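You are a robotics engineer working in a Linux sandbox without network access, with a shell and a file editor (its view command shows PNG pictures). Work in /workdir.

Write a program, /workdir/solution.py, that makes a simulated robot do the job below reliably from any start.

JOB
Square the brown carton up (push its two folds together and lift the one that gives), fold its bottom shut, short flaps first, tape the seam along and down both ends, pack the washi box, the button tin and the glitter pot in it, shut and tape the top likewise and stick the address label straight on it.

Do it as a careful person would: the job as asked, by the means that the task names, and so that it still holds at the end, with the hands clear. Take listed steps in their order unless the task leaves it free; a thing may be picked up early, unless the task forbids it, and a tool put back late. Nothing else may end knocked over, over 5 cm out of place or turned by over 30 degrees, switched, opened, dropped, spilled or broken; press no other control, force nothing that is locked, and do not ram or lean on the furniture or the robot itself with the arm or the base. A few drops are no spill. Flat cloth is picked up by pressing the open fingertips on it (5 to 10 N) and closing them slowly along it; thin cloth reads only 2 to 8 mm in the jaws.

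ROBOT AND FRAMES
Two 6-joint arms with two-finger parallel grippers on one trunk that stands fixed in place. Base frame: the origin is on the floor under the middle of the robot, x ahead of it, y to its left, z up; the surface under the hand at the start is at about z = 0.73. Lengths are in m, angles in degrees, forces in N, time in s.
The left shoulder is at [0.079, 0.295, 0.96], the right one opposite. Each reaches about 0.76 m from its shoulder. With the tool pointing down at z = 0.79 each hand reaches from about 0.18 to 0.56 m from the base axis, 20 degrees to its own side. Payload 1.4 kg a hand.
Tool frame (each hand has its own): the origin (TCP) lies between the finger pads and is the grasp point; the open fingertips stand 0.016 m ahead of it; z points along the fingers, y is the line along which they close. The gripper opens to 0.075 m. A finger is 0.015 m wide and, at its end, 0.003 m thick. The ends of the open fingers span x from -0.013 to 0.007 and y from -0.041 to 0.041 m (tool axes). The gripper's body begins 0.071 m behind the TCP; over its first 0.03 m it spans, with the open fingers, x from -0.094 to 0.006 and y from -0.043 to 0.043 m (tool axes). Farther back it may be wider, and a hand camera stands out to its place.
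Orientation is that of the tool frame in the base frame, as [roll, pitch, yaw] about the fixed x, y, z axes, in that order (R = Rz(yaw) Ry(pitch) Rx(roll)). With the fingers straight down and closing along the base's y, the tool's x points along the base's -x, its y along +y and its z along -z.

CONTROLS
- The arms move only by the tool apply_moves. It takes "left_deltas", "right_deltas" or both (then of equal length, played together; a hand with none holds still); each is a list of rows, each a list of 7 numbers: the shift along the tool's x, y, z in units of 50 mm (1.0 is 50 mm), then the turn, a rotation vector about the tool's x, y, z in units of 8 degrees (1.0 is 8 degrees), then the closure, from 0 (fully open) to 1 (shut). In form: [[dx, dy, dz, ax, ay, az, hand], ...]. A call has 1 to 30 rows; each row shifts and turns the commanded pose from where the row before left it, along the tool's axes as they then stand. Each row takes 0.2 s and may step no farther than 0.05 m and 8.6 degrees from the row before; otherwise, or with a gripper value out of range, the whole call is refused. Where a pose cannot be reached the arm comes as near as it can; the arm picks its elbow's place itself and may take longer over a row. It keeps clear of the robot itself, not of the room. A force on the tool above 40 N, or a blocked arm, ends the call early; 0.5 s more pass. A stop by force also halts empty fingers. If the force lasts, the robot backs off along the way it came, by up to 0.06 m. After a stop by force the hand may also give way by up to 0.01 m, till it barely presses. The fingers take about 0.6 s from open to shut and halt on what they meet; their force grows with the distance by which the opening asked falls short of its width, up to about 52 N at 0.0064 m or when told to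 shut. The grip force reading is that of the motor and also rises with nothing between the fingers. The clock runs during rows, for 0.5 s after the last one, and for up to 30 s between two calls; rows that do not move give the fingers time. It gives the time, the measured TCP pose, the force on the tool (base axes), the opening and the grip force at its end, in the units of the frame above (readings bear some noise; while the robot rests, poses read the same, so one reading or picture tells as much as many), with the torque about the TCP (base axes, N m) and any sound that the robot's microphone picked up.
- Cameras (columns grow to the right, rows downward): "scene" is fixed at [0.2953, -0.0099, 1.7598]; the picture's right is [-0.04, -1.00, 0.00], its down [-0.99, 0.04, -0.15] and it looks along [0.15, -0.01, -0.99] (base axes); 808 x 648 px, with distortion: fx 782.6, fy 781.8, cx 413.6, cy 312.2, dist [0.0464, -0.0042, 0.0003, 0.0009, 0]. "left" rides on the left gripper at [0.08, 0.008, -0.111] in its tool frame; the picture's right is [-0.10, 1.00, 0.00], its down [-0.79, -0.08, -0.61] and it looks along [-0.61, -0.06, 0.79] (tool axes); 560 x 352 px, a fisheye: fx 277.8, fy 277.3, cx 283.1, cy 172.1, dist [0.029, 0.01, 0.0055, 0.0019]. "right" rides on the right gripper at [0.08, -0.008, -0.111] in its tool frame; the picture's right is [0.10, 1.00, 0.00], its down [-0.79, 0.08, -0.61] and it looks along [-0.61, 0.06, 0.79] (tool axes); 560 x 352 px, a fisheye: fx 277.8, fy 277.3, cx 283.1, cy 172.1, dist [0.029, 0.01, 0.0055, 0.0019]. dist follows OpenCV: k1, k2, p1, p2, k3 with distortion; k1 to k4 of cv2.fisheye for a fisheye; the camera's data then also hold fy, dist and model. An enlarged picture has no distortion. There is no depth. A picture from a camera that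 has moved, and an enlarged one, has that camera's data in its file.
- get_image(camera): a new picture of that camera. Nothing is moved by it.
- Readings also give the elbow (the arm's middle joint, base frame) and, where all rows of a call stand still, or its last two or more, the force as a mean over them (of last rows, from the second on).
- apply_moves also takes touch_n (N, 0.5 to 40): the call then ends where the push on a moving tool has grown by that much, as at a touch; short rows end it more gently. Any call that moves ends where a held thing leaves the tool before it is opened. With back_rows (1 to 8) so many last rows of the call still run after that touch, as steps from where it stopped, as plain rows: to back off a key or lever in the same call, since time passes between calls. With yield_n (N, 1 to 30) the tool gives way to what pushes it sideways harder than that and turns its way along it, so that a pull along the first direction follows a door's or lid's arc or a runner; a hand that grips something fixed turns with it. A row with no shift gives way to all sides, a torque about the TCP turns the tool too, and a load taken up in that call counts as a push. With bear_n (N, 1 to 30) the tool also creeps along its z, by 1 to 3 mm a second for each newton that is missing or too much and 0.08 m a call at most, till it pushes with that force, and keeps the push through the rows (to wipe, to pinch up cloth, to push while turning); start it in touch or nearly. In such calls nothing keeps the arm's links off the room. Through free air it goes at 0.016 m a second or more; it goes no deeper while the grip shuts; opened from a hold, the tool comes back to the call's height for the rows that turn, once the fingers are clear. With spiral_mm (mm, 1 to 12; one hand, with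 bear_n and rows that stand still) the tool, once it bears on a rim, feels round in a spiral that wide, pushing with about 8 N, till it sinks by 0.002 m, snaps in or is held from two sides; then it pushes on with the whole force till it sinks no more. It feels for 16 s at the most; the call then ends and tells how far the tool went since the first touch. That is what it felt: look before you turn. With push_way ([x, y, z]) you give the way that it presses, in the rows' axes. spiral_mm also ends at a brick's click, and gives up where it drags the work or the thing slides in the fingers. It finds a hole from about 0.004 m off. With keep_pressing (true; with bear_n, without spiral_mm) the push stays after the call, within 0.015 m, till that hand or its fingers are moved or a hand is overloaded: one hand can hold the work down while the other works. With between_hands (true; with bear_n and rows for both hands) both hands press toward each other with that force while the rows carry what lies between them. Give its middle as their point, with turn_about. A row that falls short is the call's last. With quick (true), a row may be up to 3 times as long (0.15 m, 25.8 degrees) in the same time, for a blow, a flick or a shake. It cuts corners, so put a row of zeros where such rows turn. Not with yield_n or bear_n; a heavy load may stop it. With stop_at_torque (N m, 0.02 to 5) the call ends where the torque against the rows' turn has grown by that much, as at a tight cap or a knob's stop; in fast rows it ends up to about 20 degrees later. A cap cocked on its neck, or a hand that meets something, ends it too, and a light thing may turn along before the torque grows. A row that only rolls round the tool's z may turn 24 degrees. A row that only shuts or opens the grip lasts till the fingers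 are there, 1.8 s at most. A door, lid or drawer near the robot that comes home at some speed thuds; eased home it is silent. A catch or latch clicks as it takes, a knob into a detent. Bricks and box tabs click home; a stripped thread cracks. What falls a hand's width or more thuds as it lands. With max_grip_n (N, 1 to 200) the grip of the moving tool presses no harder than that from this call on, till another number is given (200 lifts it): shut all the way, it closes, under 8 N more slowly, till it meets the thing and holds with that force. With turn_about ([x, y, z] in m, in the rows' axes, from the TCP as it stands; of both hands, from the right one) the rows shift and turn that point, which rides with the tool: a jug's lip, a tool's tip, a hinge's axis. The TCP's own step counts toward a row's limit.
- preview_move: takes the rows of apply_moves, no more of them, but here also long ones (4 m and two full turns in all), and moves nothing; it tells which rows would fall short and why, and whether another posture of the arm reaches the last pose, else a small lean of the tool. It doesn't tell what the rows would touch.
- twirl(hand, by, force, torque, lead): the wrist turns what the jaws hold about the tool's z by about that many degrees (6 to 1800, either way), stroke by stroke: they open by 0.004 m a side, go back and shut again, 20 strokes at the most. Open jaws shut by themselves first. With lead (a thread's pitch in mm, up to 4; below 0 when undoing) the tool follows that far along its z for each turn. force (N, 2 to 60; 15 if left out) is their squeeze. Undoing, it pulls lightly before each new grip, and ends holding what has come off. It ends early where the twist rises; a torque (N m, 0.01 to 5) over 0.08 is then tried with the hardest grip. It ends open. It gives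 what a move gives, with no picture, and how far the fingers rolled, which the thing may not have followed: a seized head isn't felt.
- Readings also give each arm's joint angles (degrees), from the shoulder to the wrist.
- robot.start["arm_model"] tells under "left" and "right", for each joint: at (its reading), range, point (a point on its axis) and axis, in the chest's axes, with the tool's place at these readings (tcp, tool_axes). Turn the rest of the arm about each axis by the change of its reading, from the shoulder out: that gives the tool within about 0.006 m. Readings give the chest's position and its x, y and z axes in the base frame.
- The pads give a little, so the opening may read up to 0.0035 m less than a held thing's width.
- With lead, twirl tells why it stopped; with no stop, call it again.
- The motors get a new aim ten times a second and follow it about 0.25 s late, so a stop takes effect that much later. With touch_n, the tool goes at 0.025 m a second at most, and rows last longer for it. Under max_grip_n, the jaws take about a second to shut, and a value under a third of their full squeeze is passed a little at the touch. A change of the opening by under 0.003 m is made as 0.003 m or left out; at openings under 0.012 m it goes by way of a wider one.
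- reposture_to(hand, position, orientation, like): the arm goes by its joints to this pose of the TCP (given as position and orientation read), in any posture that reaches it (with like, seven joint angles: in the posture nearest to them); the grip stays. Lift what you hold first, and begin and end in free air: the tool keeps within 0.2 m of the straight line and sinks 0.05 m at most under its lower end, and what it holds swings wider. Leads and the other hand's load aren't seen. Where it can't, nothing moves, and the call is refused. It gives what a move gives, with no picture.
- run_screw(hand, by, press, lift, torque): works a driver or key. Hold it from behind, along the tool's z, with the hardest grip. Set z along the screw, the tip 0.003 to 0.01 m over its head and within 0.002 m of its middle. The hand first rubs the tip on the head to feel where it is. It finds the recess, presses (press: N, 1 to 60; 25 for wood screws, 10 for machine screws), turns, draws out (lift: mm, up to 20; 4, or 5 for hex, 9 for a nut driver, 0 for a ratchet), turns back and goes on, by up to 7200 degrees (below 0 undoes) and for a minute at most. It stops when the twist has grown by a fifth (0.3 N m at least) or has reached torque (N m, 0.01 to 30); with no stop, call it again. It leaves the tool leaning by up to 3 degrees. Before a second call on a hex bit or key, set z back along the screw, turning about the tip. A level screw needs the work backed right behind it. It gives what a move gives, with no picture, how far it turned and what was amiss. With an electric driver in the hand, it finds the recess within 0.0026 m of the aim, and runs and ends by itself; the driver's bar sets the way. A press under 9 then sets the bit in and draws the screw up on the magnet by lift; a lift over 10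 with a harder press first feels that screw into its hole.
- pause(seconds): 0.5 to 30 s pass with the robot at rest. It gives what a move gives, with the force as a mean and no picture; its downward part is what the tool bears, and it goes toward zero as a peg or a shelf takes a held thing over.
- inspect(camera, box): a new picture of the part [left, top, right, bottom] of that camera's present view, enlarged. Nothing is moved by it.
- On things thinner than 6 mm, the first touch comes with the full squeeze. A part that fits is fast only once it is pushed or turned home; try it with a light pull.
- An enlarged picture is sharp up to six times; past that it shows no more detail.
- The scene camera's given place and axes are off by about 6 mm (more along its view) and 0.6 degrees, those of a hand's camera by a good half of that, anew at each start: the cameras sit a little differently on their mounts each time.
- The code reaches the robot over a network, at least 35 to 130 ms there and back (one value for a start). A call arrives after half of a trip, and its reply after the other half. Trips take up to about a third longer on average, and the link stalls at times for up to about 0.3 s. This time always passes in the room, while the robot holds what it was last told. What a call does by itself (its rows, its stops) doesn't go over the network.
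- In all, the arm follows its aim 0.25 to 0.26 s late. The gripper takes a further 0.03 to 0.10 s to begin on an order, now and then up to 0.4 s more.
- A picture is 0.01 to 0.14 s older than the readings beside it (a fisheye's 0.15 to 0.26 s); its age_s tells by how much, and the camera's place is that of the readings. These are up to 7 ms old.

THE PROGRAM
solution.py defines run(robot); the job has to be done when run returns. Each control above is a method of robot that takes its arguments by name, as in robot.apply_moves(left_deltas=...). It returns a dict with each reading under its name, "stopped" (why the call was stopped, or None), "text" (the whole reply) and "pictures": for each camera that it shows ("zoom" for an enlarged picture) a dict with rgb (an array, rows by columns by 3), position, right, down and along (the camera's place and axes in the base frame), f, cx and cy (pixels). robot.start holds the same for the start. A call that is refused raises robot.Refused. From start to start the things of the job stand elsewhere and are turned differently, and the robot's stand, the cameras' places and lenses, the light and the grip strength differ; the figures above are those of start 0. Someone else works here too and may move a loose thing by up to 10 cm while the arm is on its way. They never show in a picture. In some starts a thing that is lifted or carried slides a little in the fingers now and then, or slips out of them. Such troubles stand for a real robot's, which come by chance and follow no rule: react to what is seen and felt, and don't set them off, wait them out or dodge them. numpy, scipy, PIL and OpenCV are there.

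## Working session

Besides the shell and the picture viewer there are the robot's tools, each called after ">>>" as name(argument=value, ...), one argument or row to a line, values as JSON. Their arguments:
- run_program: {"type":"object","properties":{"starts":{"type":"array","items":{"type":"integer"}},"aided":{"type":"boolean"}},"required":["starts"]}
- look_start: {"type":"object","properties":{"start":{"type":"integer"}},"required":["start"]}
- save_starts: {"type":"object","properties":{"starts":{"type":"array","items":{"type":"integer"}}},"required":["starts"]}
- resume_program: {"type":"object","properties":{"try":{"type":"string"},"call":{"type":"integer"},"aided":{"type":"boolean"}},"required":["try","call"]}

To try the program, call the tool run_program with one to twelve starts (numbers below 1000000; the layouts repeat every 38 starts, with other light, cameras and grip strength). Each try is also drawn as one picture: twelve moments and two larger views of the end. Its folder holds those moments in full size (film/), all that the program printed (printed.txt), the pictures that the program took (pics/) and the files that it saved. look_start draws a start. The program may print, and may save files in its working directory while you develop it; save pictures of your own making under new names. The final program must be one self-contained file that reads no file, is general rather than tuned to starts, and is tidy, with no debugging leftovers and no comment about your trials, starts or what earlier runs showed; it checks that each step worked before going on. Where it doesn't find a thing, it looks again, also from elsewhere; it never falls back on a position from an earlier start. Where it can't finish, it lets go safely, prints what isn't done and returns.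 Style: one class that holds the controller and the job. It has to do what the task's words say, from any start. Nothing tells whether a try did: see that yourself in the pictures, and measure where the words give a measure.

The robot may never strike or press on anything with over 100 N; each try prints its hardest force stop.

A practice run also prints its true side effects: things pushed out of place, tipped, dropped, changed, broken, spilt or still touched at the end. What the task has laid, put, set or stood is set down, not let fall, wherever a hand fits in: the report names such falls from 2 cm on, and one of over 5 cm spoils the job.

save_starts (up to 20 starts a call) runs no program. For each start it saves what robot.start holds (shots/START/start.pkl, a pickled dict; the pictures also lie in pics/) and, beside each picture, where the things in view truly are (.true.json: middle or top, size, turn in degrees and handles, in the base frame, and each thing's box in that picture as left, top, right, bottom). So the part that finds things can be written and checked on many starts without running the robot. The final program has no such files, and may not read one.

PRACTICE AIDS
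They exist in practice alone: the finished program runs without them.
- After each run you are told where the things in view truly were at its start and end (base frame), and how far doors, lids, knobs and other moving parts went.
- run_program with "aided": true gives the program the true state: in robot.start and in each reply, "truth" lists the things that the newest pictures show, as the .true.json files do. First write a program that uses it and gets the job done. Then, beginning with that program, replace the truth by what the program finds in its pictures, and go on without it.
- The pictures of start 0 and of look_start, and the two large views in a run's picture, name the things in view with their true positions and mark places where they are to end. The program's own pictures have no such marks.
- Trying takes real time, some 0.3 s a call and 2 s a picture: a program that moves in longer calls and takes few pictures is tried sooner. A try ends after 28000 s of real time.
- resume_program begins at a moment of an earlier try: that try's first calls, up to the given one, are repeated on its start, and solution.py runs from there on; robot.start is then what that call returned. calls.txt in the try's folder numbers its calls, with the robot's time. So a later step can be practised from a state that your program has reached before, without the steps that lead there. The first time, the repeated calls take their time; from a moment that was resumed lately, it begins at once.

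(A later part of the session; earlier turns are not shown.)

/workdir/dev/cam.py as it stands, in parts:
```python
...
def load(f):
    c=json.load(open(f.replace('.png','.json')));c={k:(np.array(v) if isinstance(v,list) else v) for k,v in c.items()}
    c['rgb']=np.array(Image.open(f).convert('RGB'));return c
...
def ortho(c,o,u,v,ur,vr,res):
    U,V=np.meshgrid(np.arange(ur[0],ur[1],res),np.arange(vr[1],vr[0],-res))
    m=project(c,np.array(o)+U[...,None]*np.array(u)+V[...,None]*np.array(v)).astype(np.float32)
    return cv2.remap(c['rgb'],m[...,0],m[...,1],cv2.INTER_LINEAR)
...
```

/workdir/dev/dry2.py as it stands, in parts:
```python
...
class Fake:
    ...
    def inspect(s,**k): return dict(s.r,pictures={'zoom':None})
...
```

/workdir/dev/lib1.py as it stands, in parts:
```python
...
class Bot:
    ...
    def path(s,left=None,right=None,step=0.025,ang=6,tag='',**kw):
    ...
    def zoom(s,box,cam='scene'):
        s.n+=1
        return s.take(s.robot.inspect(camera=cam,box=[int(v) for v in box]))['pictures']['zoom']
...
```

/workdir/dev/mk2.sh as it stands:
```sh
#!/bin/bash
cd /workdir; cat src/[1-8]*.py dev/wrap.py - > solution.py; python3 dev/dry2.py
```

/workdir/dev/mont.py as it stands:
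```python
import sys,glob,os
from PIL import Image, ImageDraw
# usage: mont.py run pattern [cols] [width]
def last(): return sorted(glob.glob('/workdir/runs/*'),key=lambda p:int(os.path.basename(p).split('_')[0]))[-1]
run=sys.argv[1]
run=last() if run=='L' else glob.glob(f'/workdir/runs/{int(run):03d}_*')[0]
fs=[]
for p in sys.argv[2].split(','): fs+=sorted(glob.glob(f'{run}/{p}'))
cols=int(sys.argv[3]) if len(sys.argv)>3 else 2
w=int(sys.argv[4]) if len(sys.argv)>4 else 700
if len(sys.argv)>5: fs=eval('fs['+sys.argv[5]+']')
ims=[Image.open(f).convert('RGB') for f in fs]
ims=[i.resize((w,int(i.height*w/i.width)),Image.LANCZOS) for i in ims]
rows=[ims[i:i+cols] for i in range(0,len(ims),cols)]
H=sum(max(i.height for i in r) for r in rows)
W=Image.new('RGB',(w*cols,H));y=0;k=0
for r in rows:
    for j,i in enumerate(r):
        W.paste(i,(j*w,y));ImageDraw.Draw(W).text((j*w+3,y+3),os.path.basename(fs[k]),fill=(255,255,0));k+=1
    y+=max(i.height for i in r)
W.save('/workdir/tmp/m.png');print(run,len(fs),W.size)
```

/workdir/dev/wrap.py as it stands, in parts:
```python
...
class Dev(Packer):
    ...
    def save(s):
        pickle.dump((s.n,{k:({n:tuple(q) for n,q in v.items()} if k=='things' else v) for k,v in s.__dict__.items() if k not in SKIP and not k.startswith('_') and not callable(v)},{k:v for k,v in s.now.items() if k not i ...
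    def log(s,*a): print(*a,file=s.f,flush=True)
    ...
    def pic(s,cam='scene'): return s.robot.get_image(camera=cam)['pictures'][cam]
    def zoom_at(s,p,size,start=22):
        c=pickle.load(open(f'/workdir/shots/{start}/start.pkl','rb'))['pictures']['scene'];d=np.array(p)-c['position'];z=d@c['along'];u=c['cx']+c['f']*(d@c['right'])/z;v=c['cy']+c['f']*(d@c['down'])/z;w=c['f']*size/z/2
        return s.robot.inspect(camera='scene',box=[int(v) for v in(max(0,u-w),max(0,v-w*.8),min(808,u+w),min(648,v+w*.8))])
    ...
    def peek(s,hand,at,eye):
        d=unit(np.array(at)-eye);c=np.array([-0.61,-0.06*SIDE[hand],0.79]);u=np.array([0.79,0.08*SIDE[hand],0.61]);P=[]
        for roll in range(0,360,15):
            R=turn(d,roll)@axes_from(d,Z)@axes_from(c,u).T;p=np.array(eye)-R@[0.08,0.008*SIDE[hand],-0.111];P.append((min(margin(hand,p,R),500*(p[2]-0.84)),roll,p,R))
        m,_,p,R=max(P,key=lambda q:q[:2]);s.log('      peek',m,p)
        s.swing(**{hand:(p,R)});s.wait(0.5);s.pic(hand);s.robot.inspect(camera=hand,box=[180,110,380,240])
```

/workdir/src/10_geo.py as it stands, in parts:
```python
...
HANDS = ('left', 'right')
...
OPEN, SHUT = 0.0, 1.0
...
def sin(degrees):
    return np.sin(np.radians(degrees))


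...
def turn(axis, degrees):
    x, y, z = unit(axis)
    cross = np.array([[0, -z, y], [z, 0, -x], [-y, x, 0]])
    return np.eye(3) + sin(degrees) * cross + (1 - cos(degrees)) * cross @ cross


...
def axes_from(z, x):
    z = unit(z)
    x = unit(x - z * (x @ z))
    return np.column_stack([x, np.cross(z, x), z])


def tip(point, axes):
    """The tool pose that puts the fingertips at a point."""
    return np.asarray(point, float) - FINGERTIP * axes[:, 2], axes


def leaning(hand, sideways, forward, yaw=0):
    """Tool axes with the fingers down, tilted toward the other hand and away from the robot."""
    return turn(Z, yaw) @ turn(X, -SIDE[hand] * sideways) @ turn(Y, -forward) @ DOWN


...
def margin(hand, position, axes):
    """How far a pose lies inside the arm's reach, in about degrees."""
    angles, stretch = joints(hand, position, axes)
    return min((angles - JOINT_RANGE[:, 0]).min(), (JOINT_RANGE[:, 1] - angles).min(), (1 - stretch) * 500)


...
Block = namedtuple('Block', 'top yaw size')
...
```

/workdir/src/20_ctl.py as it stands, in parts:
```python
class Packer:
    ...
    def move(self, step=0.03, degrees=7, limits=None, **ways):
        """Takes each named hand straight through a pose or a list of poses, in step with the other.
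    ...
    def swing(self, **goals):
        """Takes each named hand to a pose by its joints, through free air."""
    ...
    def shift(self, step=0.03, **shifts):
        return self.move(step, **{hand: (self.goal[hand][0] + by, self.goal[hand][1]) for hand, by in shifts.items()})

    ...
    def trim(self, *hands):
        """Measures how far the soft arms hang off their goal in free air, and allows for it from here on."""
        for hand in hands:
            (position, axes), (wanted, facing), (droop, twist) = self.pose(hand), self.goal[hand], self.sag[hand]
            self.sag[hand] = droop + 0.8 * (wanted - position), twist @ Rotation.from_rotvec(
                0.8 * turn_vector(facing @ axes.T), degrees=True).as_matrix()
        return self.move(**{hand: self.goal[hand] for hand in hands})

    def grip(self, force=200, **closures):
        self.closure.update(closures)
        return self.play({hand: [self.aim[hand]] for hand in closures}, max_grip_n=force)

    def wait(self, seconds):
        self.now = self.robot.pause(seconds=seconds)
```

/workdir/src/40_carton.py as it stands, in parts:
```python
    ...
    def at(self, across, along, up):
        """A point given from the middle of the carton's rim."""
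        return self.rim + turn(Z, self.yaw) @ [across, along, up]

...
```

View /workdir/tmp/m.png

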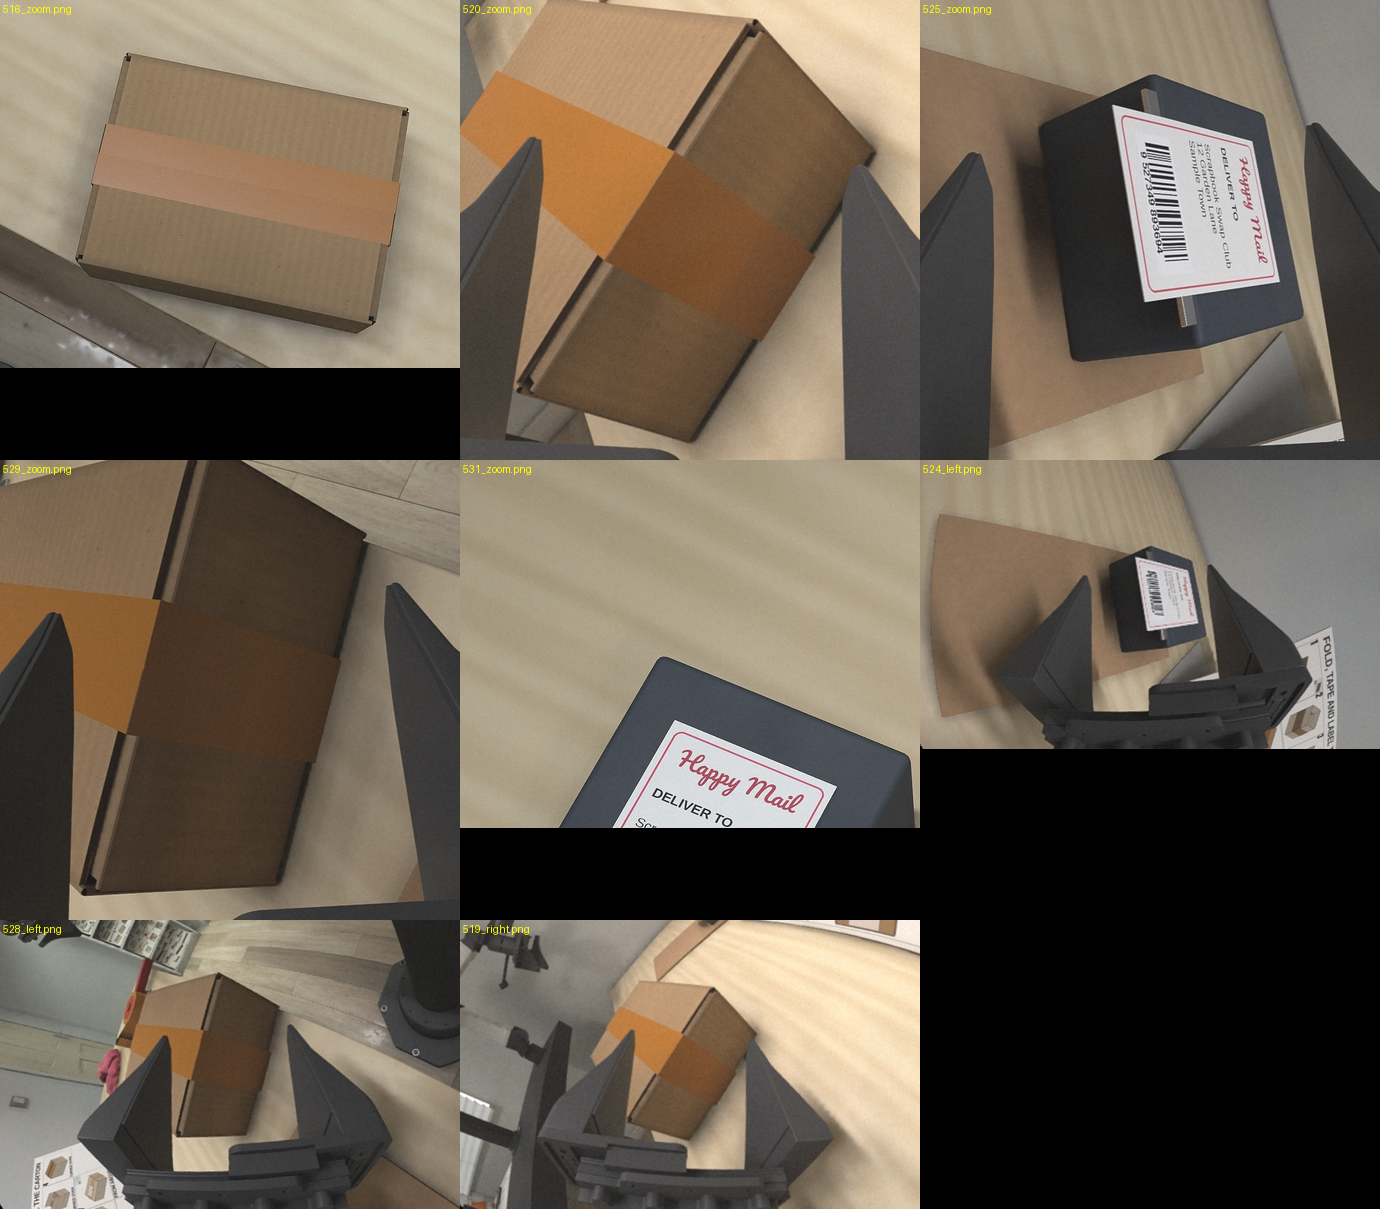

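```bash
cd /workdir; cat >> dev/wrap.py <<'E'
    def label_log(s):
        T={t['name']:t for t in s._last} if hasattr(s,'_last') else {}
        s.log('      LABEL',{k:v for k,v in T.get('address label',{}).items() if k!='name'},[k for k in T if 'label' in k and k!='address label'],T.get('card mat',{}).get('centre'))
E
cat > tmp/main.py <<'E'
def run(robot):
    b=Dev(robot,71,456);b.watch=False
    c=np.array([0.765,0.175,0.811]);n=-turn(Z,-105)@Y
    A=axes_from(-n,np.cross(n,Z)*-1)
    b.log(A)
    b.closure['left']=0.5
    b.swing(left=tip(c+0.2*n+0.12*Z,A))
    b.move(left=tip(c+0.085*n,A));b.trim('left');b.trim('left')
    b.peek('right',c+0.04*n,np.array([0.58,-0.04,0.9]))
    b.move(0.008,left=tip(c+0.04*n,A));b.label_log();b.robot.inspect(camera='right',box=[200,110,360,240])
    b.grip(left=SHUT);b.label_log();b.robot.inspect(camera='right',box=[200,110,360,240])
    for k in range(3):
        b.shift(0.006,left=0.025*n+0.012*Z);b.label_log();b.robot.inspect(camera='right',box=[180,90,380,260])
    b.shift(0.01,left=0.05*n+0.02*Z);b.label_log();b.wait(1);b.pic('right');b.pic('left')
E
dev/mk2.sh < tmp/main.py; grep -A3 -E '^\[\[|peek ' tmp/log.txt | head -20
```

```text
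close call 462 row 4 of 6 6 mm
close call 463 row 0 of 1 8 mm
close call 464 row 3 of 5 6 mm
close call 465 row 0 of 5 8 mm
dry ok 11 calls 21 s
[[-0.259 -0.     0.966]
 [-0.966  0.    -0.259]
 [ 0.    -1.    -0.   ]]
457 3 run:sw l [572 227 931] e [0 0 0] [0 0 0] F [-1  0  0] o 75 m 5 
--
      peek 8.956182870707597 [0.655 0.067 0.858]
461 12 peek:sw r [670  72 856] e [0 0 0] [0 0 0] F [-1 -1  0] o 75 m 13 
462 pause 0.5
463 get_image right
```

```bash
cd /workdir; sed -i 's/np.array(\[0.58,-0.04,0.9\])/np.array([0.6,-0.1,0.91])/; s/    b.peek(/    b.swing(right=tip([0.5,-0.2,0.98],leaning("right",20,40)));b.peek(/' tmp/main.py; dev/mk2.sh < tmp/main.py; grep -E 'peek' tmp/log.txt
```

```text
dry ok 12 calls 22 s
      peek 14.222539703206971 [0.657 0.018 0.868]
462 13 peek:sw r [671  25 865] e [0 0 0] [0 0 0] F [-1 -1  0] o 75 m 24 
```

>>> resume_program(
  try="071_start22",
  call=456,
  aided=true,
)

```text
start 22: the program ran to its end; ended at 904 s after 23 calls; force stops 0; side effects: swap label is still touched; picture: runs/072_start22/film.png
truly, at the start (base frame, m): brown carton middle [0.484, -0.094, 0.732], turned -91.0 degrees; washi box middle [0.57, 0.227, 0.75], turned -108.0 degrees; brown carton inside top [0.442, -0.094, 0.813], turned -91.0 degrees; button tin middle [0.664, 0.248, 0.752], turned -95.0 degrees; glitter pot middle [0.641, 0.162, 0.761], turned -105.0 degrees; address label middle [0.765, 0.175, 0.811], turned -105.0 degrees; brown carton left bottom flap middle [0.4, -0.063, 0.738], turned to 0.0 degrees (shut 90.0, open 0.0); brown carton front bottom flap middle [0.395, -0.093, 0.732], turned to 0.0 degrees (shut 90.0, open 0.0); brown carton back bottom flap middle [0.393, -0.253, 0.741], turned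 to 0.0 degrees (shut 90.0, open 0.0); brown carton left wall middle [0.485, -0.064, 0.738], turned to 2.0 degrees (shut 90.0, open 0.0); brown carton back wall middle [0.482, -0.254, 0.741], turned to 178.0 degrees (shut 90.0, open 0.0); brown carton left top flap middle [0.57, -0.065, 0.738], turned to 0.0 degrees (shut 90.0, open 0.0); brown carton front top flap middle [0.573, -0.095, 0.732], turned to 0.0 degrees (shut 90.0, open 0.0); brown carton back top flap middle [0.571, -0.255, 0.741], turned to 0.0 degrees (shut 90.0, open 0.0)
truly, at the end (base frame, m): brown carton middle [0.534, -0.13, 0.78], turned -74.0 degrees; address label middle [0.641, 0.207, 0.834], turned -104.0 degrees; card mat middle [0.687, 0.195, 0.733], turned -105.0 degrees; label feeder middle [0.782, 0.17, 0.773], turned -105.0 degrees; brown carton front top flap middle [0.494, -0.141, 0.828], turned to 90.3 degrees (shut 90.0, open 0.0); carton leaflet middle [0.86, -0.165, 0.863], turned -89.0 degrees; brown carton right top flap middle [0.474, -0.221, 0.824], turned to 90.0 degrees (shut 90.0, open 0.0); brown carton back top flap middle [0.415, -0.163, 0.828], turned to 90.3 degrees (shut 90.0, open 0.0); brown carton right wall middle [0.484, -0.26, 0.78], turned to 90.1 degrees (shut 90.0, open 0.0); brown carton back wall middle [0.376, -0.174, 0.78], turned to 89.9 degrees (shut 90.0, open 0.0)
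truly, parts that move: brown carton left bottom flap turns from 90 (shut) to 0 (open) degrees: 0 at the start, 0 to 0 on the way, 0 at the end; brown carton front bottom flap turns from 90 (shut) to 0 (open) degrees: 0 at the start, 0 to 0 on the way, 0 at the end; brown carton back bottom flap turns from 90 (shut) to 0 (open) degrees: 0 at the start, 0 to 90 on the way, 90 at the end; brown carton left wall turns from 90 (shut) to 0 (open) degrees: 2 at the start, 2 to 90.1 on the way, 90.1 at the end; brown carton back wall turns from 90 (shut) to 0 (open) degrees: 178 at the start, 89.9 to 178 on the way, 89.9 at the end; brown carton left top flap turns from 90 (shut) to 0 (open) degrees: 0 at the start, 0 to 90 on the way, 90 at the end; brown carton front top flap turns from 90 (shut) to 0 (open) degrees: 0 at the start, 0 to 90.3 on the way, 90.3 at the end; brown carton back top flap turns from 90 (shut) to 0 (open) degrees: 0 at the start, 0 to 90.3 on the way, 90.3 at the end
```

```bash
cd /workdir; dev/lg 400 250 | grep -vE 'inspect|get_im'; python3 dev/mont.py L 'pics/*zoom.png,pics/*left.png,pics/*right.png' 3 440
```

```text
runs/072_start22
[[-0.259 -0. 0.966]
 [-0.966 0. -0.259]
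 [0. -1. -0. ]]
457 882 run:sw l [573 226 923] e [1 0 -8] [2 2 0] F [1 0 3] o 38 m 5 
458 884 run:mo l [681 194 819] e [-2 -3 8] [1 -1 -1] F [-2 0 3] o 38 m 11 
459 884 run:tr l [684 196 813] e [1 -1 2] [0 0 0] F [-3 0 4] o 38 m 11 
460 885 run:tr l [684 196 810] e [1 -1 -1] [0 0 0] F [-4 0 4] o 38 m 11 
461 888 run:sw r [496 -198 974] e [-4 2 -6] [-1 1 2] F [4 1 1] o 75 m 61 
 peek 14.222539703206971 [0.657 0.018 0.868]
462 892 peek:sw r [668 29 856] e [-3 4 -9] [1 2 1] F [-4 -4 3] o 75 m 24 
463 pause 0.5
466 895 run:mo l [727 185 812] e [1 -1 1] [0 0 0] F [-6 0 4] o 38 m 21 
 LABEL {'centre': [0.765, 0.175, 0.811], 'size': [0.076, 0.114, 0.0], 'yaw': -105.0, 'tilt': 0, 'foot_top_z': [0.81, 0.812]} ['label feeder'] [0.696, 0.193, 0.733]
468 896 run:gr l [728 184 816] e [2 -1 5] [-1 -1 0] F [2 0 2] o 0 m 21 
 LABEL {'centre': [0.766, 0.174, 0.811], 'size': [0.076, 0.114, 0.0], 'yaw': -105.0, 'tilt': 1, 'foot_top_z': [0.811, 0.812]} ['label feeder'] [0.696, 0.193, 0.733]
470 897 run:sh l [704 193 818] e [2 1 -5] [-1 0 1] F [4 -2 -3] o 0 m 16 
 LABEL {'centre': [0.74, 0.181, 0.821], 'size': [0.076, 0.114, 0.0], 'yaw': -104.0, 'tilt': 27, 'foot_top_z': [0.809, 0.833]} ['label feeder'] [0.687, 0.195, 0.733]
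472 899 run:sh l [680 199 821] e [2 1 -14] [0 2 1] F [6 -1 -4] o 0 m 12 
 LABEL {'centre': [0.718, 0.186, 0.814], 'size': [0.076, 0.114, 0.0], 'yaw': -104.0, 'tilt': 3, 'foot_top_z': [0.811, 0.817]} ['label feeder'] [0.687, 0.195, 0.733]
474 901 run:sh l [656 205 834] e [2 0 -13] [0 2 1] F [4 -1 -4] o 0 m 8 
 LABEL {'centre': [0.693, 0.192, 0.82], 'size': [0.076, 0.114, 0.0], 'yaw': -104.0, 'tilt': 12, 'foot_top_z': [0.811, 0.829]} ['label feeder'] [0.687, 0.195, 0.733]
476 902 run:sh l [608 219 854] e [2 1 -13] [-1 2 1] F [3 -1 -4] o 0 m 4 
 LABEL {'centre': [0.641, 0.206, 0.832], 'size': [0.076, 0.114, 0.0], 'yaw': -104.0, 'tilt': 22, 'foot_top_z': [0.813, 0.851]} ['label feeder'] [0.687, 0.195, 0.733]
477 pause 1
/workdir/runs/072_start22 9 (1320, 1156)
```

View /workdir/tmp/m.png

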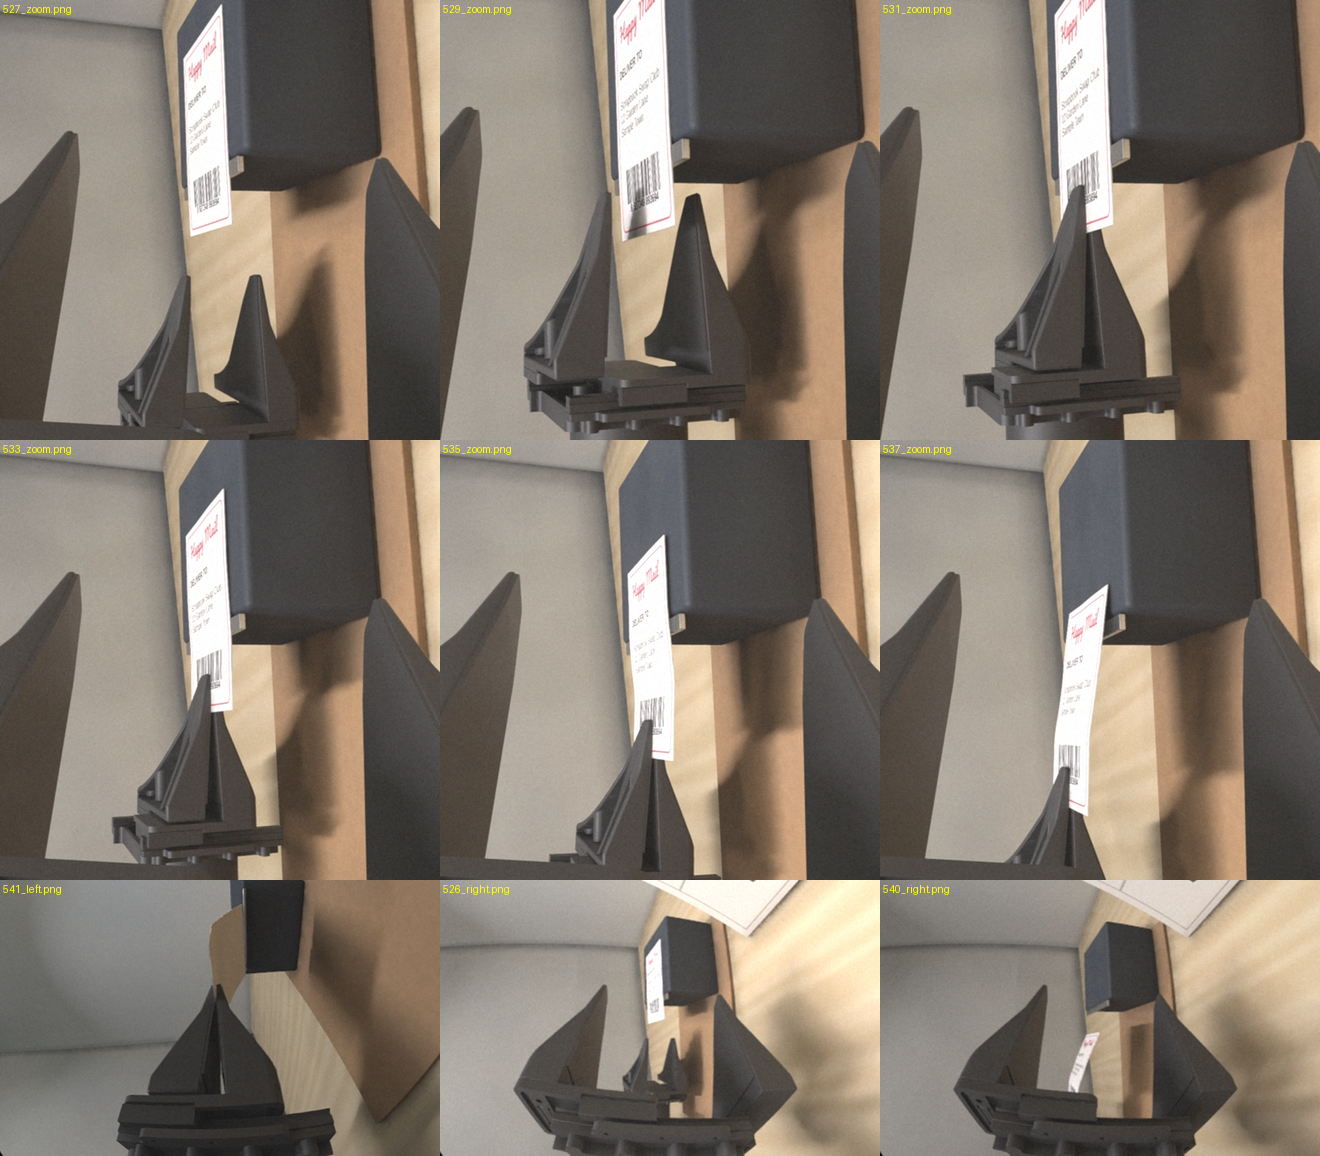

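```bash
cd /workdir; python3 - <<'E'
from PIL import Image
import glob,json
a=Image.open('runs/071_start22/film.png').convert('RGB');print(a.size)
a=a.crop((0,600,640,1000))
f=sorted(glob.glob('runs/00[4-9]*/pics/*zoom.png')+glob.glob('runs/00[1-3]*/pics/*zoom.png'));print(f[:20])
b=Image.open('shots/23/pics/000_scene.png').convert('RGB')
import sys;sys.path.insert(0,'dev')
from cam import *
c=load('shots/23/pics/000_scene.png');im=ortho(c,[0,0,0.75],[0,-1,0],[1,0,0],(0,0.45),(0.63,0.91),0.0007)
W=Image.new('RGB',(1290,400));W.paste(a,(0,0));W.paste(Image.fromarray(im),(645,0));W.save('tmp/m.png')
print(json.load(open('shots/23/pics/000_scene.true.json')).keys())
E
```

```text
(1280, 1000)
['runs/004_start30/pics/001_zoom.png', 'runs/004_start30/pics/002_zoom.png', 'runs/004_start30/pics/003_zoom.png', 'runs/004_start30/pics/004_zoom.png', 'runs/005_start2/pics/022_zoom.png', 'runs/005_start2/pics/024_zoom.png', 'runs/005_start2/pics/025_zoom.png', 'runs/005_start2/pics/026_zoom.png', 'runs/006_start33/pics/002_zoom.png', 'runs/006_start33/pics/005_zoom.png', 'runs/006_start33/pics/008_zoom.png', 'runs/006_start33/pics/016_zoom.png', 'runs/008_start33/pics/019_zoom.png', 'runs/008_start33/pics/025_zoom.png', 'runs/008_start33/pics/028_zoom.png', 'runs/008_start33/pics/030_zoom.png', 'runs/008_start33/pics/032_zoom.png', 'runs/008_start33/pics/035_zoom.png', 'runs/009_start33/pics/027_zoom.png', 'runs/009_start33/pics/029_zoom.png']
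dict_keys(['time_s', 'things'])
```

View /workdir/tmp/m.png

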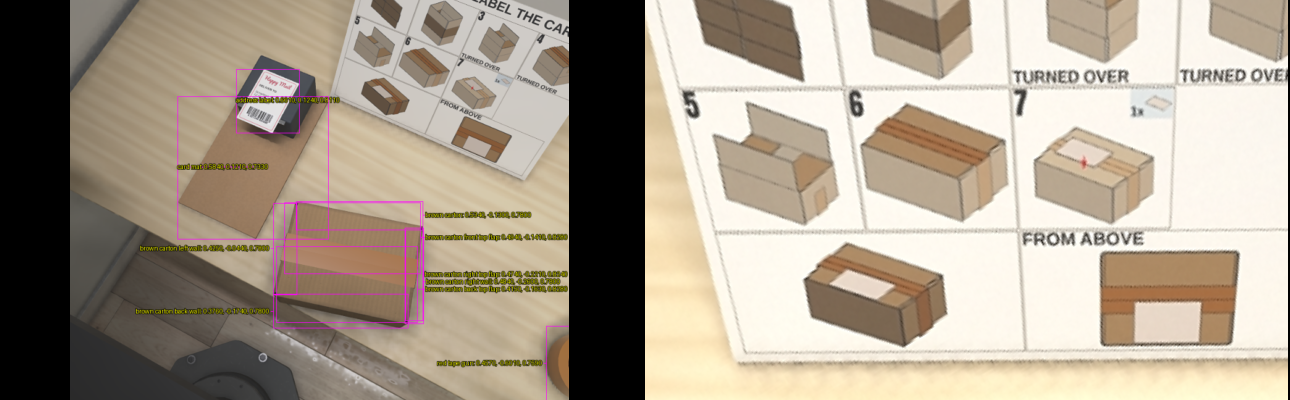

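```bash
cd /workdir; cat > tmp/lab.py <<'E'
import json,numpy as np,pickle,time,glob
exec(open('/workdir/src/10_geo.py').read())
def pinch(c,yaw,psi,tilt,flip):
    F=turn(Z,yaw)   # +y into the feeder
    A=F@turn(X,-tilt)@turn(Z,psi)@axes_from(Y,flip*X)
    return tip(c+F@[0.018*sin(psi),-0.041-0.007*abs(sin(psi)),0],A)
for s in range(38):
    T={}
    for k in('scene','left','right'):
        for t in json.load(open(f'/workdir/shots/{s}/pics/000_{k}.true.json'))['things']: T[t['name']]=t
    t=T['address label'];c=np.array(t['centre']);yaw=t['yaw'];out=[]
    feeder=Block(c+turn(Z,yaw)@[0,0.026,0],yaw,(0.12,0.118,0.075))
    for hand in HANDS:
      for tilt in (0,25):
        ok=[]
        for psi in range(-90,91,15):
            m=-99
            for flip in ((1,-1) if psi==0 else (np.sign(psi),)):
                p,A=pinch(c,yaw,psi,tilt,flip)
                m=max(m,min(margin(hand,p,A),margin(hand,p-0.04*A[:,2],A),margin(hand,p+0.06*Z,A)))
            if m>3: ok.append(psi)
        out.append(f'{hand[0]}{tilt}:'+(f'{ok[0]}..{ok[-1]}({len(ok)})' if ok else '-'))
    print(s,c[:2].round(2),yaw,*out)
E
python3 tmp/lab.py
```

```text
0 [0.55 0.28] -52.0 l0:- l25:-30..0(3) r0:-30..60(7) r25:-30..60(7)
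1 [0.32 0.23] 68.0 l0:- l25:- r0:-60..-45(2) r25:-75..-45(3)
2 [0.65 0.14] -77.0 l0:-90..30(3) l25:-90..0(7) r0:-30..75(8) r25:-15..90(8)
3 [0.54 0.09] 135.0 l0:60..75(2) l25:60..75(2) r0:- r25:-
4 [0.47 0.08] 81.0 l0:- l25:- r0:-90..-75(2) r25:-90..-75(2)
5 [0.47 0.19] -53.0 l0:- l25:-30..0(3) r0:-45..75(4) r25:-30..60(7)
6 [0.48 0.27] 4.0 l0:- l25:-60..-30(3) r0:-90..15(8) r25:-90..-15(6)
7 [0.54 0.17] -25.0 l0:-30..-30(1) l25:-60..-15(4) r0:-75..30(5) r25:-75..15(7)
8 [0.6  0.19] -101.0 l0:- l25:-45..45(7) r0:0..90(6) r25:30..90(5)
9 [0.63 0.12] -110.0 l0:60..60(1) l25:-45..45(7) r0:0..90(6) r25:30..90(5)
10 [0.57 0.35] 5.0 l0:-45..-45(1) l25:-60..-30(3) r0:- r25:-
11 [0.38 0.28] 38.0 l0:- l25:- r0:-60..-30(3) r25:-75..-30(4)
12 [0.51 0.05] -170.0 l0:0..0(1) l25:0..45(4) r0:75..90(2) r25:60..90(3)
13 [0.63 0.15] -67.0 l0:0..15(2) l25:-75..0(6) r0:-45..75(9) r25:-30..75(8)
14 [0.64 0.14] -76.0 l0:-90..30(2) l25:-90..0(7) r0:-30..90(9) r25:-15..90(8)
15 [0.66 0.14] -78.0 l0:0..30(2) l25:-75..0(6) r0:-15..75(7) r25:-15..75(7)
16 [0.55 0.18] -97.0 l0:- l25:-45..30(6) r0:0..90(6) r25:15..90(6)
17 [0.5 0.2] -70.0 l0:- l25:-30..0(3) r0:-30..90(6) r25:0..90(7)
18 [0.55 0.12] -159.0 l0:0..0(1) l25:0..45(4) r0:75..90(2) r25:75..90(2)
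19 [0.54 0.08] -154.0 l0:- l25:0..45(4) r0:60..75(2) r25:60..90(3)
20 [0.47 0.11] -170.0 l0:- l25:0..30(3) r0:75..90(2) r25:75..90(2)
21 [0.33 0.07] 113.0 l0:- l25:60..75(2) r0:- r25:-
22 [0.76 0.18] -105.0 l0:-45..60(8) l25:-45..60(8) r0:- r25:-
23 [0.57 0.07] 120.0 l0:75..90(2) l25:75..90(2) r0:- r25:-
24 [0.5  0.16] 60.0 l0:- l25:- r0:-90..-60(3) r25:-90..-60(3)
25 [0.57 0.16] -131.0 l0:- l25:0..75(6) r0:45..90(4) r25:45..90(4)
26 [0.56 0.2 ] 172.0 l0:45..45(1) l25:30..60(3) r0:- r25:-
27 [0.52 0.07] 110.0 l0:90..90(1) l25:75..90(2) r0:- r25:-
28 [0.46 0.16] 74.0 l0:- l25:- r0:-90..-75(2) r25:-90..-60(3)
29 [0.47 0.12] -165.0 l0:- l25:0..30(3) r0:75..90(2) r25:75..90(2)
30 [0.44 0.22] 111.0 l0:- l25:- r0:- r25:-
31 [0.51 0.06] -175.0 l0:- l25:0..45(4) r0:75..90(2) r25:75..90(2)
32 [0.58 0.12] -165.0 l0:15..15(1) l25:0..45(4) r0:90..90(1) r25:75..90(2)
33 [0.5  0.18] 120.0 l0:- l25:75..75(1) r0:- r25:-
34 [0.41 0.15] 90.0 l0:- l25:- r0:-90..-75(2) r25:-90..-75(2)
35 [0.47 0.19] 94.0 l0:- l25:- r0:- r25:-
36 [0.54 0.2 ] -92.0 l0:- l25:-45..15(5) r0:0..90(7) r25:15..90(6)
37 [0.49 0.37] -12.0 l0:- l25:-45..0(4) r0:-45..0(3) r25:-45..0(3)
```

```bash
cd /workdir; cat > tmp/lab.py <<'E'
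import json,numpy as np,pickle,time,glob
exec(open('/workdir/src/10_geo.py').read())
def pinch(c,yaw,psi,tilt,twist,flip):
    F=turn(Z,yaw)   # +y into the feeder
    A=F@turn(Y,-twist*np.sign(psi))@turn(X,-tilt)@turn(Z,psi)@axes_from(Y,flip*X)
    return tip(c+F@[0.018*sin(psi),-0.041-0.007*abs(sin(psi)),0],A)
for s in range(38):
    T={}
    for k in('scene','left','right'):
        for t in json.load(open(f'/workdir/shots/{s}/pics/000_{k}.true.json'))['things']: T[t['name']]=t
    t=T['address label'];c=np.array(t['centre']);yaw=t['yaw'];out=[]
    for hand in HANDS:
        ok=[]
        for psi in range(-90,91,10):
          for tilt in range(0,61,10):
           for twist in ((0,8,16,24) if psi else (0,)):
            for flip in ((1,-1) if abs(psi)<25 else (np.sign(psi),)):
                p,A=pinch(c,yaw,psi,tilt,twist,flip)
                m=min(margin(hand,p,A),margin(hand,p-0.04*A[:,2],A),margin(hand,p+0.04*Z,A))
                if m>6: ok.append((abs(psi)*0.4+max(0,tilt-20)+2*twist,psi,tilt,twist,int(flip),round(m)))
        out.append(f'{hand[0]}:{str(min(ok)[1:]).replace(" ","") if ok else "-"}')
    # front pinch, steep
    st=[tilt for tilt in range(0,101,10) if max(margin('left',*pinch(c,yaw,0,tilt,0,f)) for f in(1,-1))>6]
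    print(s,c[:2].round(2),yaw,*out,'front',st[:1])
E
python3 tmp/lab.py
```

```text
0 [0.55 0.28] -52.0 l:(0,10,0,-1,18) r:(0,0,0,-1,19) front [10]
1 [0.32 0.23] 68.0 l:(-60,60,24,-1,6) r:(-40,0,0,-1,7) front [60]
2 [0.65 0.14] -77.0 l:(0,10,0,-1,27) r:(0,0,0,-1,15) front [0]
3 [0.54 0.09] 135.0 l:(50,20,0,1,11) r:- front []
4 [0.47 0.08] 81.0 l:- r:(-70,20,0,-1,7) front [90]
5 [0.47 0.19] -53.0 l:(0,10,0,-1,8) r:(0,10,0,-1,10) front [10]
6 [0.48 0.27] 4.0 l:(-30,20,0,-1,7) r:(0,0,0,1,19) front [70]
7 [0.54 0.17] -25.0 l:(-20,10,0,-1,7) r:(0,0,0,-1,11) front []
8 [0.6  0.19] -101.0 l:(0,20,0,-1,14) r:(0,0,0,-1,11) front [20]
9 [0.63 0.12] -110.0 l:(0,20,0,-1,23) r:(0,0,0,-1,12) front [10]
10 [0.57 0.35] 5.0 l:(-30,10,0,-1,7) r:- front []
11 [0.38 0.28] 38.0 l:(-70,20,8,-1,11) r:(-10,0,0,1,8) front [70]
12 [0.51 0.05] -170.0 l:(0,10,0,1,11) r:(60,20,0,1,10) front [0]
13 [0.63 0.15] -67.0 l:(0,0,0,-1,9) r:(0,0,0,-1,11) front [0]
14 [0.64 0.14] -76.0 l:(0,10,0,-1,26) r:(0,0,0,-1,14) front [0]
15 [0.66 0.14] -78.0 l:(0,10,0,-1,26) r:(0,0,0,-1,18) front [0]
16 [0.55 0.18] -97.0 l:(0,20,0,-1,9) r:(0,0,0,-1,16) front [20]
17 [0.5 0.2] -70.0 l:(0,10,0,-1,12) r:(0,0,0,1,16) front [10]
18 [0.55 0.12] -159.0 l:(0,0,0,1,8) r:(70,0,0,1,13) front [0]
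19 [0.54 0.08] -154.0 l:(0,10,0,-1,9) r:(50,0,0,1,9) front [10]
20 [0.47 0.11] -170.0 l:(0,10,0,1,8) r:(70,0,0,1,6) front [10]
21 [0.33 0.07] 113.0 l:(60,20,0,1,8) r:(-90,0,8,-1,6) front [60]
22 [0.76 0.18] -105.0 l:(0,0,0,-1,9) r:- front [0]
23 [0.57 0.07] 120.0 l:(70,20,0,1,8) r:- front []
24 [0.5  0.16] 60.0 l:- r:(-60,0,0,-1,19) front [90]
25 [0.57 0.16] -131.0 l:(0,10,0,1,10) r:(50,0,0,1,22) front [10]
26 [0.56 0.2 ] 172.0 l:(30,10,0,1,7) r:- front []
27 [0.52 0.07] 110.0 l:(80,20,0,1,6) r:- front []
28 [0.46 0.16] 74.0 l:- r:(-70,0,0,-1,16) front [90]
29 [0.47 0.12] -165.0 l:(0,10,0,1,9) r:(70,0,0,1,11) front [10]
30 [0.44 0.22] 111.0 l:(90,0,8,1,6) r:- front [70]
31 [0.51 0.06] -175.0 l:(0,10,0,1,8) r:(70,0,0,1,7) front [10]
32 [0.58 0.12] -165.0 l:(0,10,0,1,9) r:(80,0,0,1,9) front [0]
33 [0.5  0.18] 120.0 l:(70,30,0,1,8) r:- front [90]
34 [0.41 0.15] 90.0 l:(90,0,16,1,7) r:(-70,20,0,-1,7) front [80]
35 [0.47 0.19] 94.0 l:(90,50,24,1,7) r:(-90,40,0,-1,8) front [80]
36 [0.54 0.2 ] -92.0 l:(0,20,0,-1,10) r:(0,0,0,-1,21) front [20]
37 [0.49 0.37] -12.0 l:(0,20,0,-1,9) r:(0,0,0,1,10) front [20]
```

```bash
cd /workdir; tail -1 runs/072_start22/calls.txt; cat > tmp/main.py <<'E'
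def run(robot):
    b=Dev(robot,72,479);b.watch=False
    F=turn(Z,b.yaw+180);c=b.at(0.036,0,0)
    def lay(back,up,tilt): return tip(c+F@[0,-0.041+back,up],F@turn(X,-tilt)@axes_from(Y,-X))
    def see(): b.label_log();b.zoom_at(c,0.25)
    b.shift(right=-0.1*Y+0.05*Z);b.swing(right=tip([0.4,-0.4,0.98],leaning('right',10,20)))
    b.move(left=(b.goal['left'][0]+0.08*Z,b.goal['left'][1]@turn(X,20)))
    b.swing(left=lay(0.02,0.11,15));b.trim('left');see()
    for a in((0.02,0.08,15),(0.018,0.06,15),(0.012,0.04,20),(0.005,0.022,28),(0.0,0.008,33)):
        b.move(0.008,left=lay(*a));see()
    def press(along,up,f=0,across=0): return (*tip(c+F@[across,along,up],leaning('right',25,5,b.yaw)),-f*Z)
    b.closure['right']=SHUT
    b.move(right=press(0.035,0.04));b.trim('right');b.move(0.008,right=[press(0.035,0),press(0.035,0,8)]);see()
    b.grip(left=0.85);see()
    b.move(0.008,left=lay(-0.04,0.02,33));see()
    b.shift(left=0.06*Z+0.08*Y)
    b.move(right=press(0.035,0.08));see()
E
dev/mk2.sh < tmp/main.py
```

```text
479 904.2 s get_image
eased call 3 left 14 [  -1.   55.  120. -104.   75.   95.] 0.603
eased call 16 left 6 [  25.   16.  125.   -6.   51. -122.] 0.565
dry ok 17 calls 30 s
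```

>>> resume_program(
  try="072_start22",
  call=479,
  aided=true,
)

```text
start 22: the program ran to its end; ended at 935 s after 27 calls; force stops 0; side effects: swap label is still touched; picture: runs/073_start22/film.png
truly, at the start (base frame, m): brown carton middle [0.484, -0.094, 0.732], turned -91.0 degrees; washi box middle [0.57, 0.227, 0.75], turned -108.0 degrees; brown carton inside top [0.442, -0.094, 0.813], turned -91.0 degrees; button tin middle [0.664, 0.248, 0.752], turned -95.0 degrees; glitter pot middle [0.641, 0.162, 0.761], turned -105.0 degrees; address label middle [0.765, 0.175, 0.811], turned -105.0 degrees; brown carton left bottom flap middle [0.4, -0.063, 0.738], turned to 0.0 degrees (shut 90.0, open 0.0); brown carton front bottom flap middle [0.395, -0.093, 0.732], turned to 0.0 degrees (shut 90.0, open 0.0); brown carton back bottom flap middle [0.393, -0.253, 0.741], turned to 0.0 degrees (shut 90.0, open 0.0); brown carton left wall middle [0.485, -0.064, 0.738], turned to 2.0 degrees (shut 90.0, open 0.0); brown carton back wall middle [0.482, -0.254, 0.741], turned to 178.0 degrees (shut 90.0, open 0.0); brown carton left top flap middle [0.57, -0.065, 0.738], turned to 0.0 degrees (shut 90.0, open 0.0); brown carton front top flap middle [0.573, -0.095, 0.732], turned to 0.0 degrees (shut 90.0, open 0.0); brown carton back top flap middle [0.571, -0.255, 0.741], turned to 0.0 degrees (shut 90.0, open 0.0)
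truly, at the end (base frame, m): brown carton middle [0.533, -0.13, 0.78], turned -74.0 degrees; address label middle [0.49, -0.144, 0.874], turned 17.0 degrees; brown carton front top flap middle [0.494, -0.141, 0.828], turned to 90.3 degrees (shut 90.0, open 0.0); brown carton right top flap middle [0.474, -0.22, 0.824], turned to 90.0 degrees (shut 90.0, open 0.0); brown carton back top flap middle [0.415, -0.163, 0.828], turned to 90.3 degrees (shut 90.0, open 0.0); brown carton left top flap middle [0.435, -0.083, 0.824], turned to 90.0 degrees (shut 90.0, open 0.0); brown carton left wall middle [0.424, -0.044, 0.78], turned to 90.1 degrees (shut 90.0, open 0.0); brown carton right wall middle [0.484, -0.26, 0.78], turned to 90.1 degrees (shut 90.0, open 0.0); brown carton back wall middle [0.376, -0.173, 0.78], turned to 89.9 degrees (shut 90.0, open 0.0); card mat middle [0.687, 0.195, 0.733], turned -105.0 degrees; carton leaflet middle [0.86, -0.165, 0.863], turned -89.0 degrees; label feeder middle [0.782, 0.17, 0.773], turned -105.0 degrees; red tape gun middle [0.457, -0.601, 0.759], turned 23.0 degrees
truly, parts that move: brown carton left bottom flap turns from 90 (shut) to 0 (open) degrees: 0 at the start, 0 to 0 on the way, 0 at the end; brown carton front bottom flap turns from 90 (shut) to 0 (open) degrees: 0 at the start, 0 to 0 on the way, 0 at the end; brown carton back bottom flap turns from 90 (shut) to 0 (open) degrees: 0 at the start, 0 to 0 on the way, 0 at the end; brown carton left wall turns from 90 (shut) to 0 (open) degrees: 2 at the start, 2 to 90.1 on the way, 90.1 at the end; brown carton back wall turns from 90 (shut) to 0 (open) degrees: 178 at the start, 89.9 to 178 on the way, 89.9 at the end; brown carton left top flap turns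 from 90 (shut) to 0 (open) degrees: 0 at the start, 0 to 90 on the way, 90 at the end; brown carton front top flap turns from 90 (shut) to 0 (open) degrees: 0 at the start, 0 to 90.3 on the way, 90.3 at the end; brown carton back top flap turns from 90 (shut) to 0 (open) degrees: 0 at the start, 0 to 90.3 on the way, 90.3 at the end
```

```bash
cd /workdir; dev/lg 400 250 | grep -vE 'inspect|get_im' | sed "s/'size': \[0.076, 0.114, 0.0\], //" | cut -c1-120; python3 dev/mont.py L 'pics/*zoom.png' 4 330
```

```text
runs/073_start22
480 906 run:sh r [670 -73 907] e [-1 2 -7] [0 1 -1] F [4 2 -3] o 75 m 22 
481 910 run:sw r [407 -403 976] e [7 -3 -4] [-2 -1 1] F [1 -1 0] o 75 m 23 
482 911 run:mo l [607 217 947] e [2 -1 -5] [0 0 0] F [3 0 -2] o 0 m 5 
483 917 run:sw l [477 -118 939] e [1 -1 -2] [-1 1 1] F [0 0 -4] o 0 m 18 
484 917 run:tr l [476 -118 941] e [0 -1 0] [0 -1 0] F [1 -2 -3] o 0 m 16 
 LABEL {'centre': [0.489, -0.144, 0.91], 'yaw': 17.0, 'tilt': 148, 'foot_top_z': [0.883, 0.937]} ['label feeder'] [0.687
486 919 run:mo l [476 -118 910] e [-1 -1 -1] [1 0 0] F [0 0 2] o 0 m 16 
 LABEL {'centre': [0.487, -0.143, 0.879], 'yaw': 17.0, 'tilt': 145, 'foot_top_z': [0.849, 0.908]} ['label feeder'] [0.68
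488 920 run:mo l [475 -117 891] e [-1 -2 0] [1 0 0] F [0 0 3] o 0 m 16 
 LABEL {'centre': [0.487, -0.142, 0.86], 'yaw': 17.0, 'tilt': 146, 'foot_top_z': [0.831, 0.888]} ['label feeder'] [0.687
490 921 run:mo l [472 -114 877] e [-2 -4 6] [0 -1 -1] F [-3 2 1] o 0 m 13 
 LABEL {'centre': [0.484, -0.142, 0.852], 'yaw': 16.0, 'tilt': 155, 'foot_top_z': [0.829, 0.875]} ['label feeder'] [0.68
492 923 run:mo l [470 -106 854] e [-2 -4 1] [0 -1 -1] F [-1 0 -4] o 0 m 9 
 LABEL {'centre': [0.485, -0.134, 0.842], 'yaw': 16.0, 'tilt': 171, 'foot_top_z': [0.829, 0.855]} ['label feeder'] [0.68
494 924 run:mo l [470 -104 848] e [-1 -7 9] [-2 -2 -2] F [-1 1 1] o 0 m 6 
 LABEL {'centre': [0.485, -0.133, 0.84], 'yaw': 16.0, 'tilt': 179, 'foot_top_z': [0.829, 0.851]} ['label feeder'] [0.687
496 926 run:mo r [496 -170 867] e [4 0 -4] [-1 -2 1] F [-7 0 -1] o 0 m 14 
497 927 run:tr r [492 -170 870] e [0 1 -1] [0 0 0] F [-9 0 0] o 0 m 12 
498 929 run:mo r [488 -171 829] e [-5 -1 -2] [0 1 0] F [-4 1 7] o 0 m 21 
 LABEL {'centre': [0.485, -0.134, 0.84], 'yaw': 16.0, 'tilt': 179, 'foot_top_z': [0.829, 0.851]} ['label feeder'] [0.687
500 930 run:gr l [470 -103 845] e [-1 -5 6] [-1 -1 -1] F [0 0 0] o 11 m 6 
 LABEL {'centre': [0.485, -0.134, 0.842], 'yaw': 16.0, 'tilt': 178, 'foot_top_z': [0.829, 0.854]} ['label feeder'] [0.68
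502 932 run:mo l [460 -61 851] e [1 -2 0] [1 -1 0] F [3 -4 -3] o 11 m 4 
 LABEL {'centre': [0.481, -0.127, 0.83], 'yaw': 19.0, 'tilt': 180, 'foot_top_z': [0.829, 0.83]} ['label feeder'] [0.687,
504 933 run:sh l [464 19 915] e [5 -1 4] [1 -2 0] F [3 -2 -2] o 11 m 3 
505 934 run:mo r [494 -171 907] e [1 0 -4] [0 -1 -1] F [2 1 -1] o 0 m 7 
 LABEL {'centre': [0.492, -0.143, 0.874], 'yaw': 19.0, 'tilt': 130, 'foot_top_z': [0.83, 0.918]} ['label feeder'] [0.687
/workdir/runs/073_start22 10 (1320, 792)
```

View /workdir/tmp/m.png

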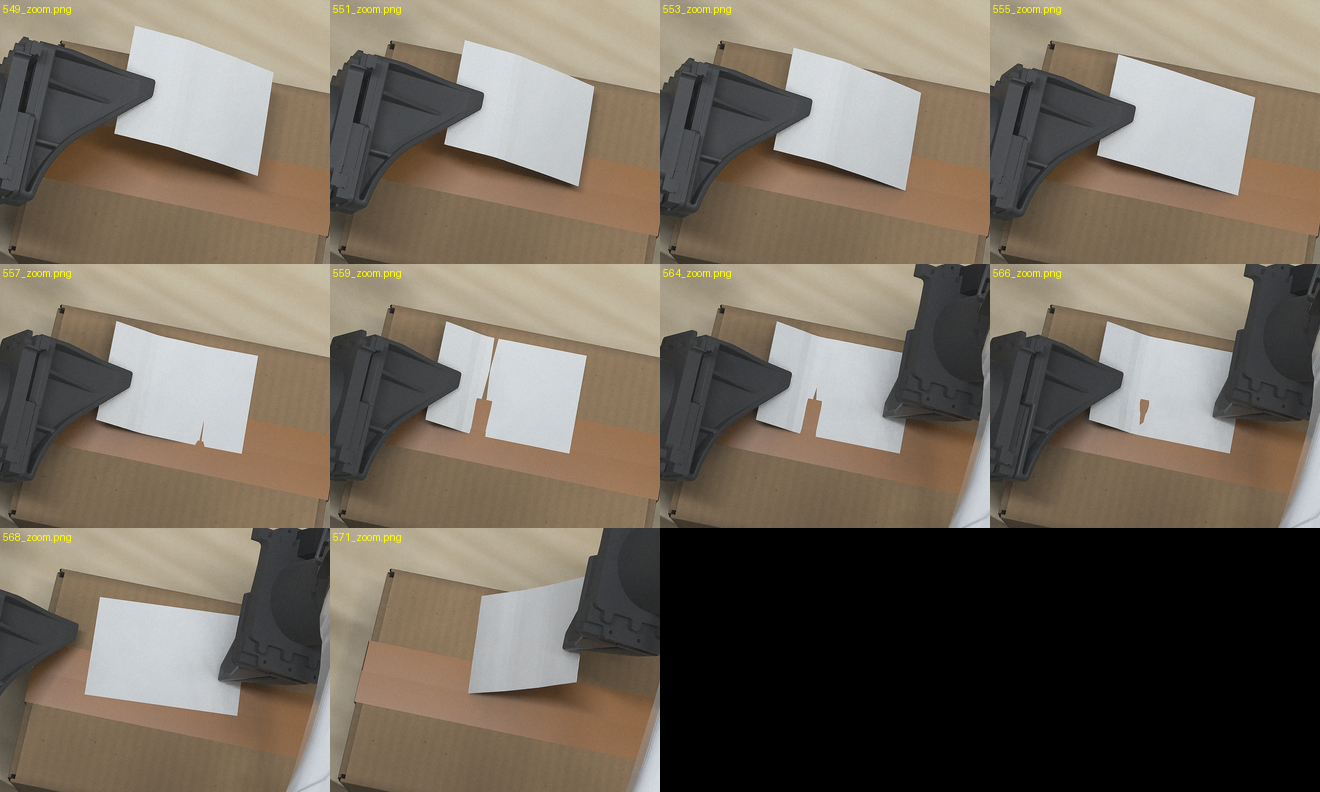

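```bash
cd /workdir; sed -i 's/axes_from(Y,-X)/axes_from(Y,X)/; s/@turn(X,20)))/@turn(X,-20)))/' tmp/main.py; sed -i 's/    b.move(right=press(0.035,0.08));see()/    b.move(right=press(0.035,0.04));see()\n    for a in(0.01,-0.015,-0.04): b.move(0.01,right=[press(a,0.02),press(a,0),press(a,0,8),press(a,0.02)]);see()\n    b.park();see()/' tmp/main.py; dev/mk2.sh < tmp/main.py
```

```text
dry ok 21 calls 38 s
```

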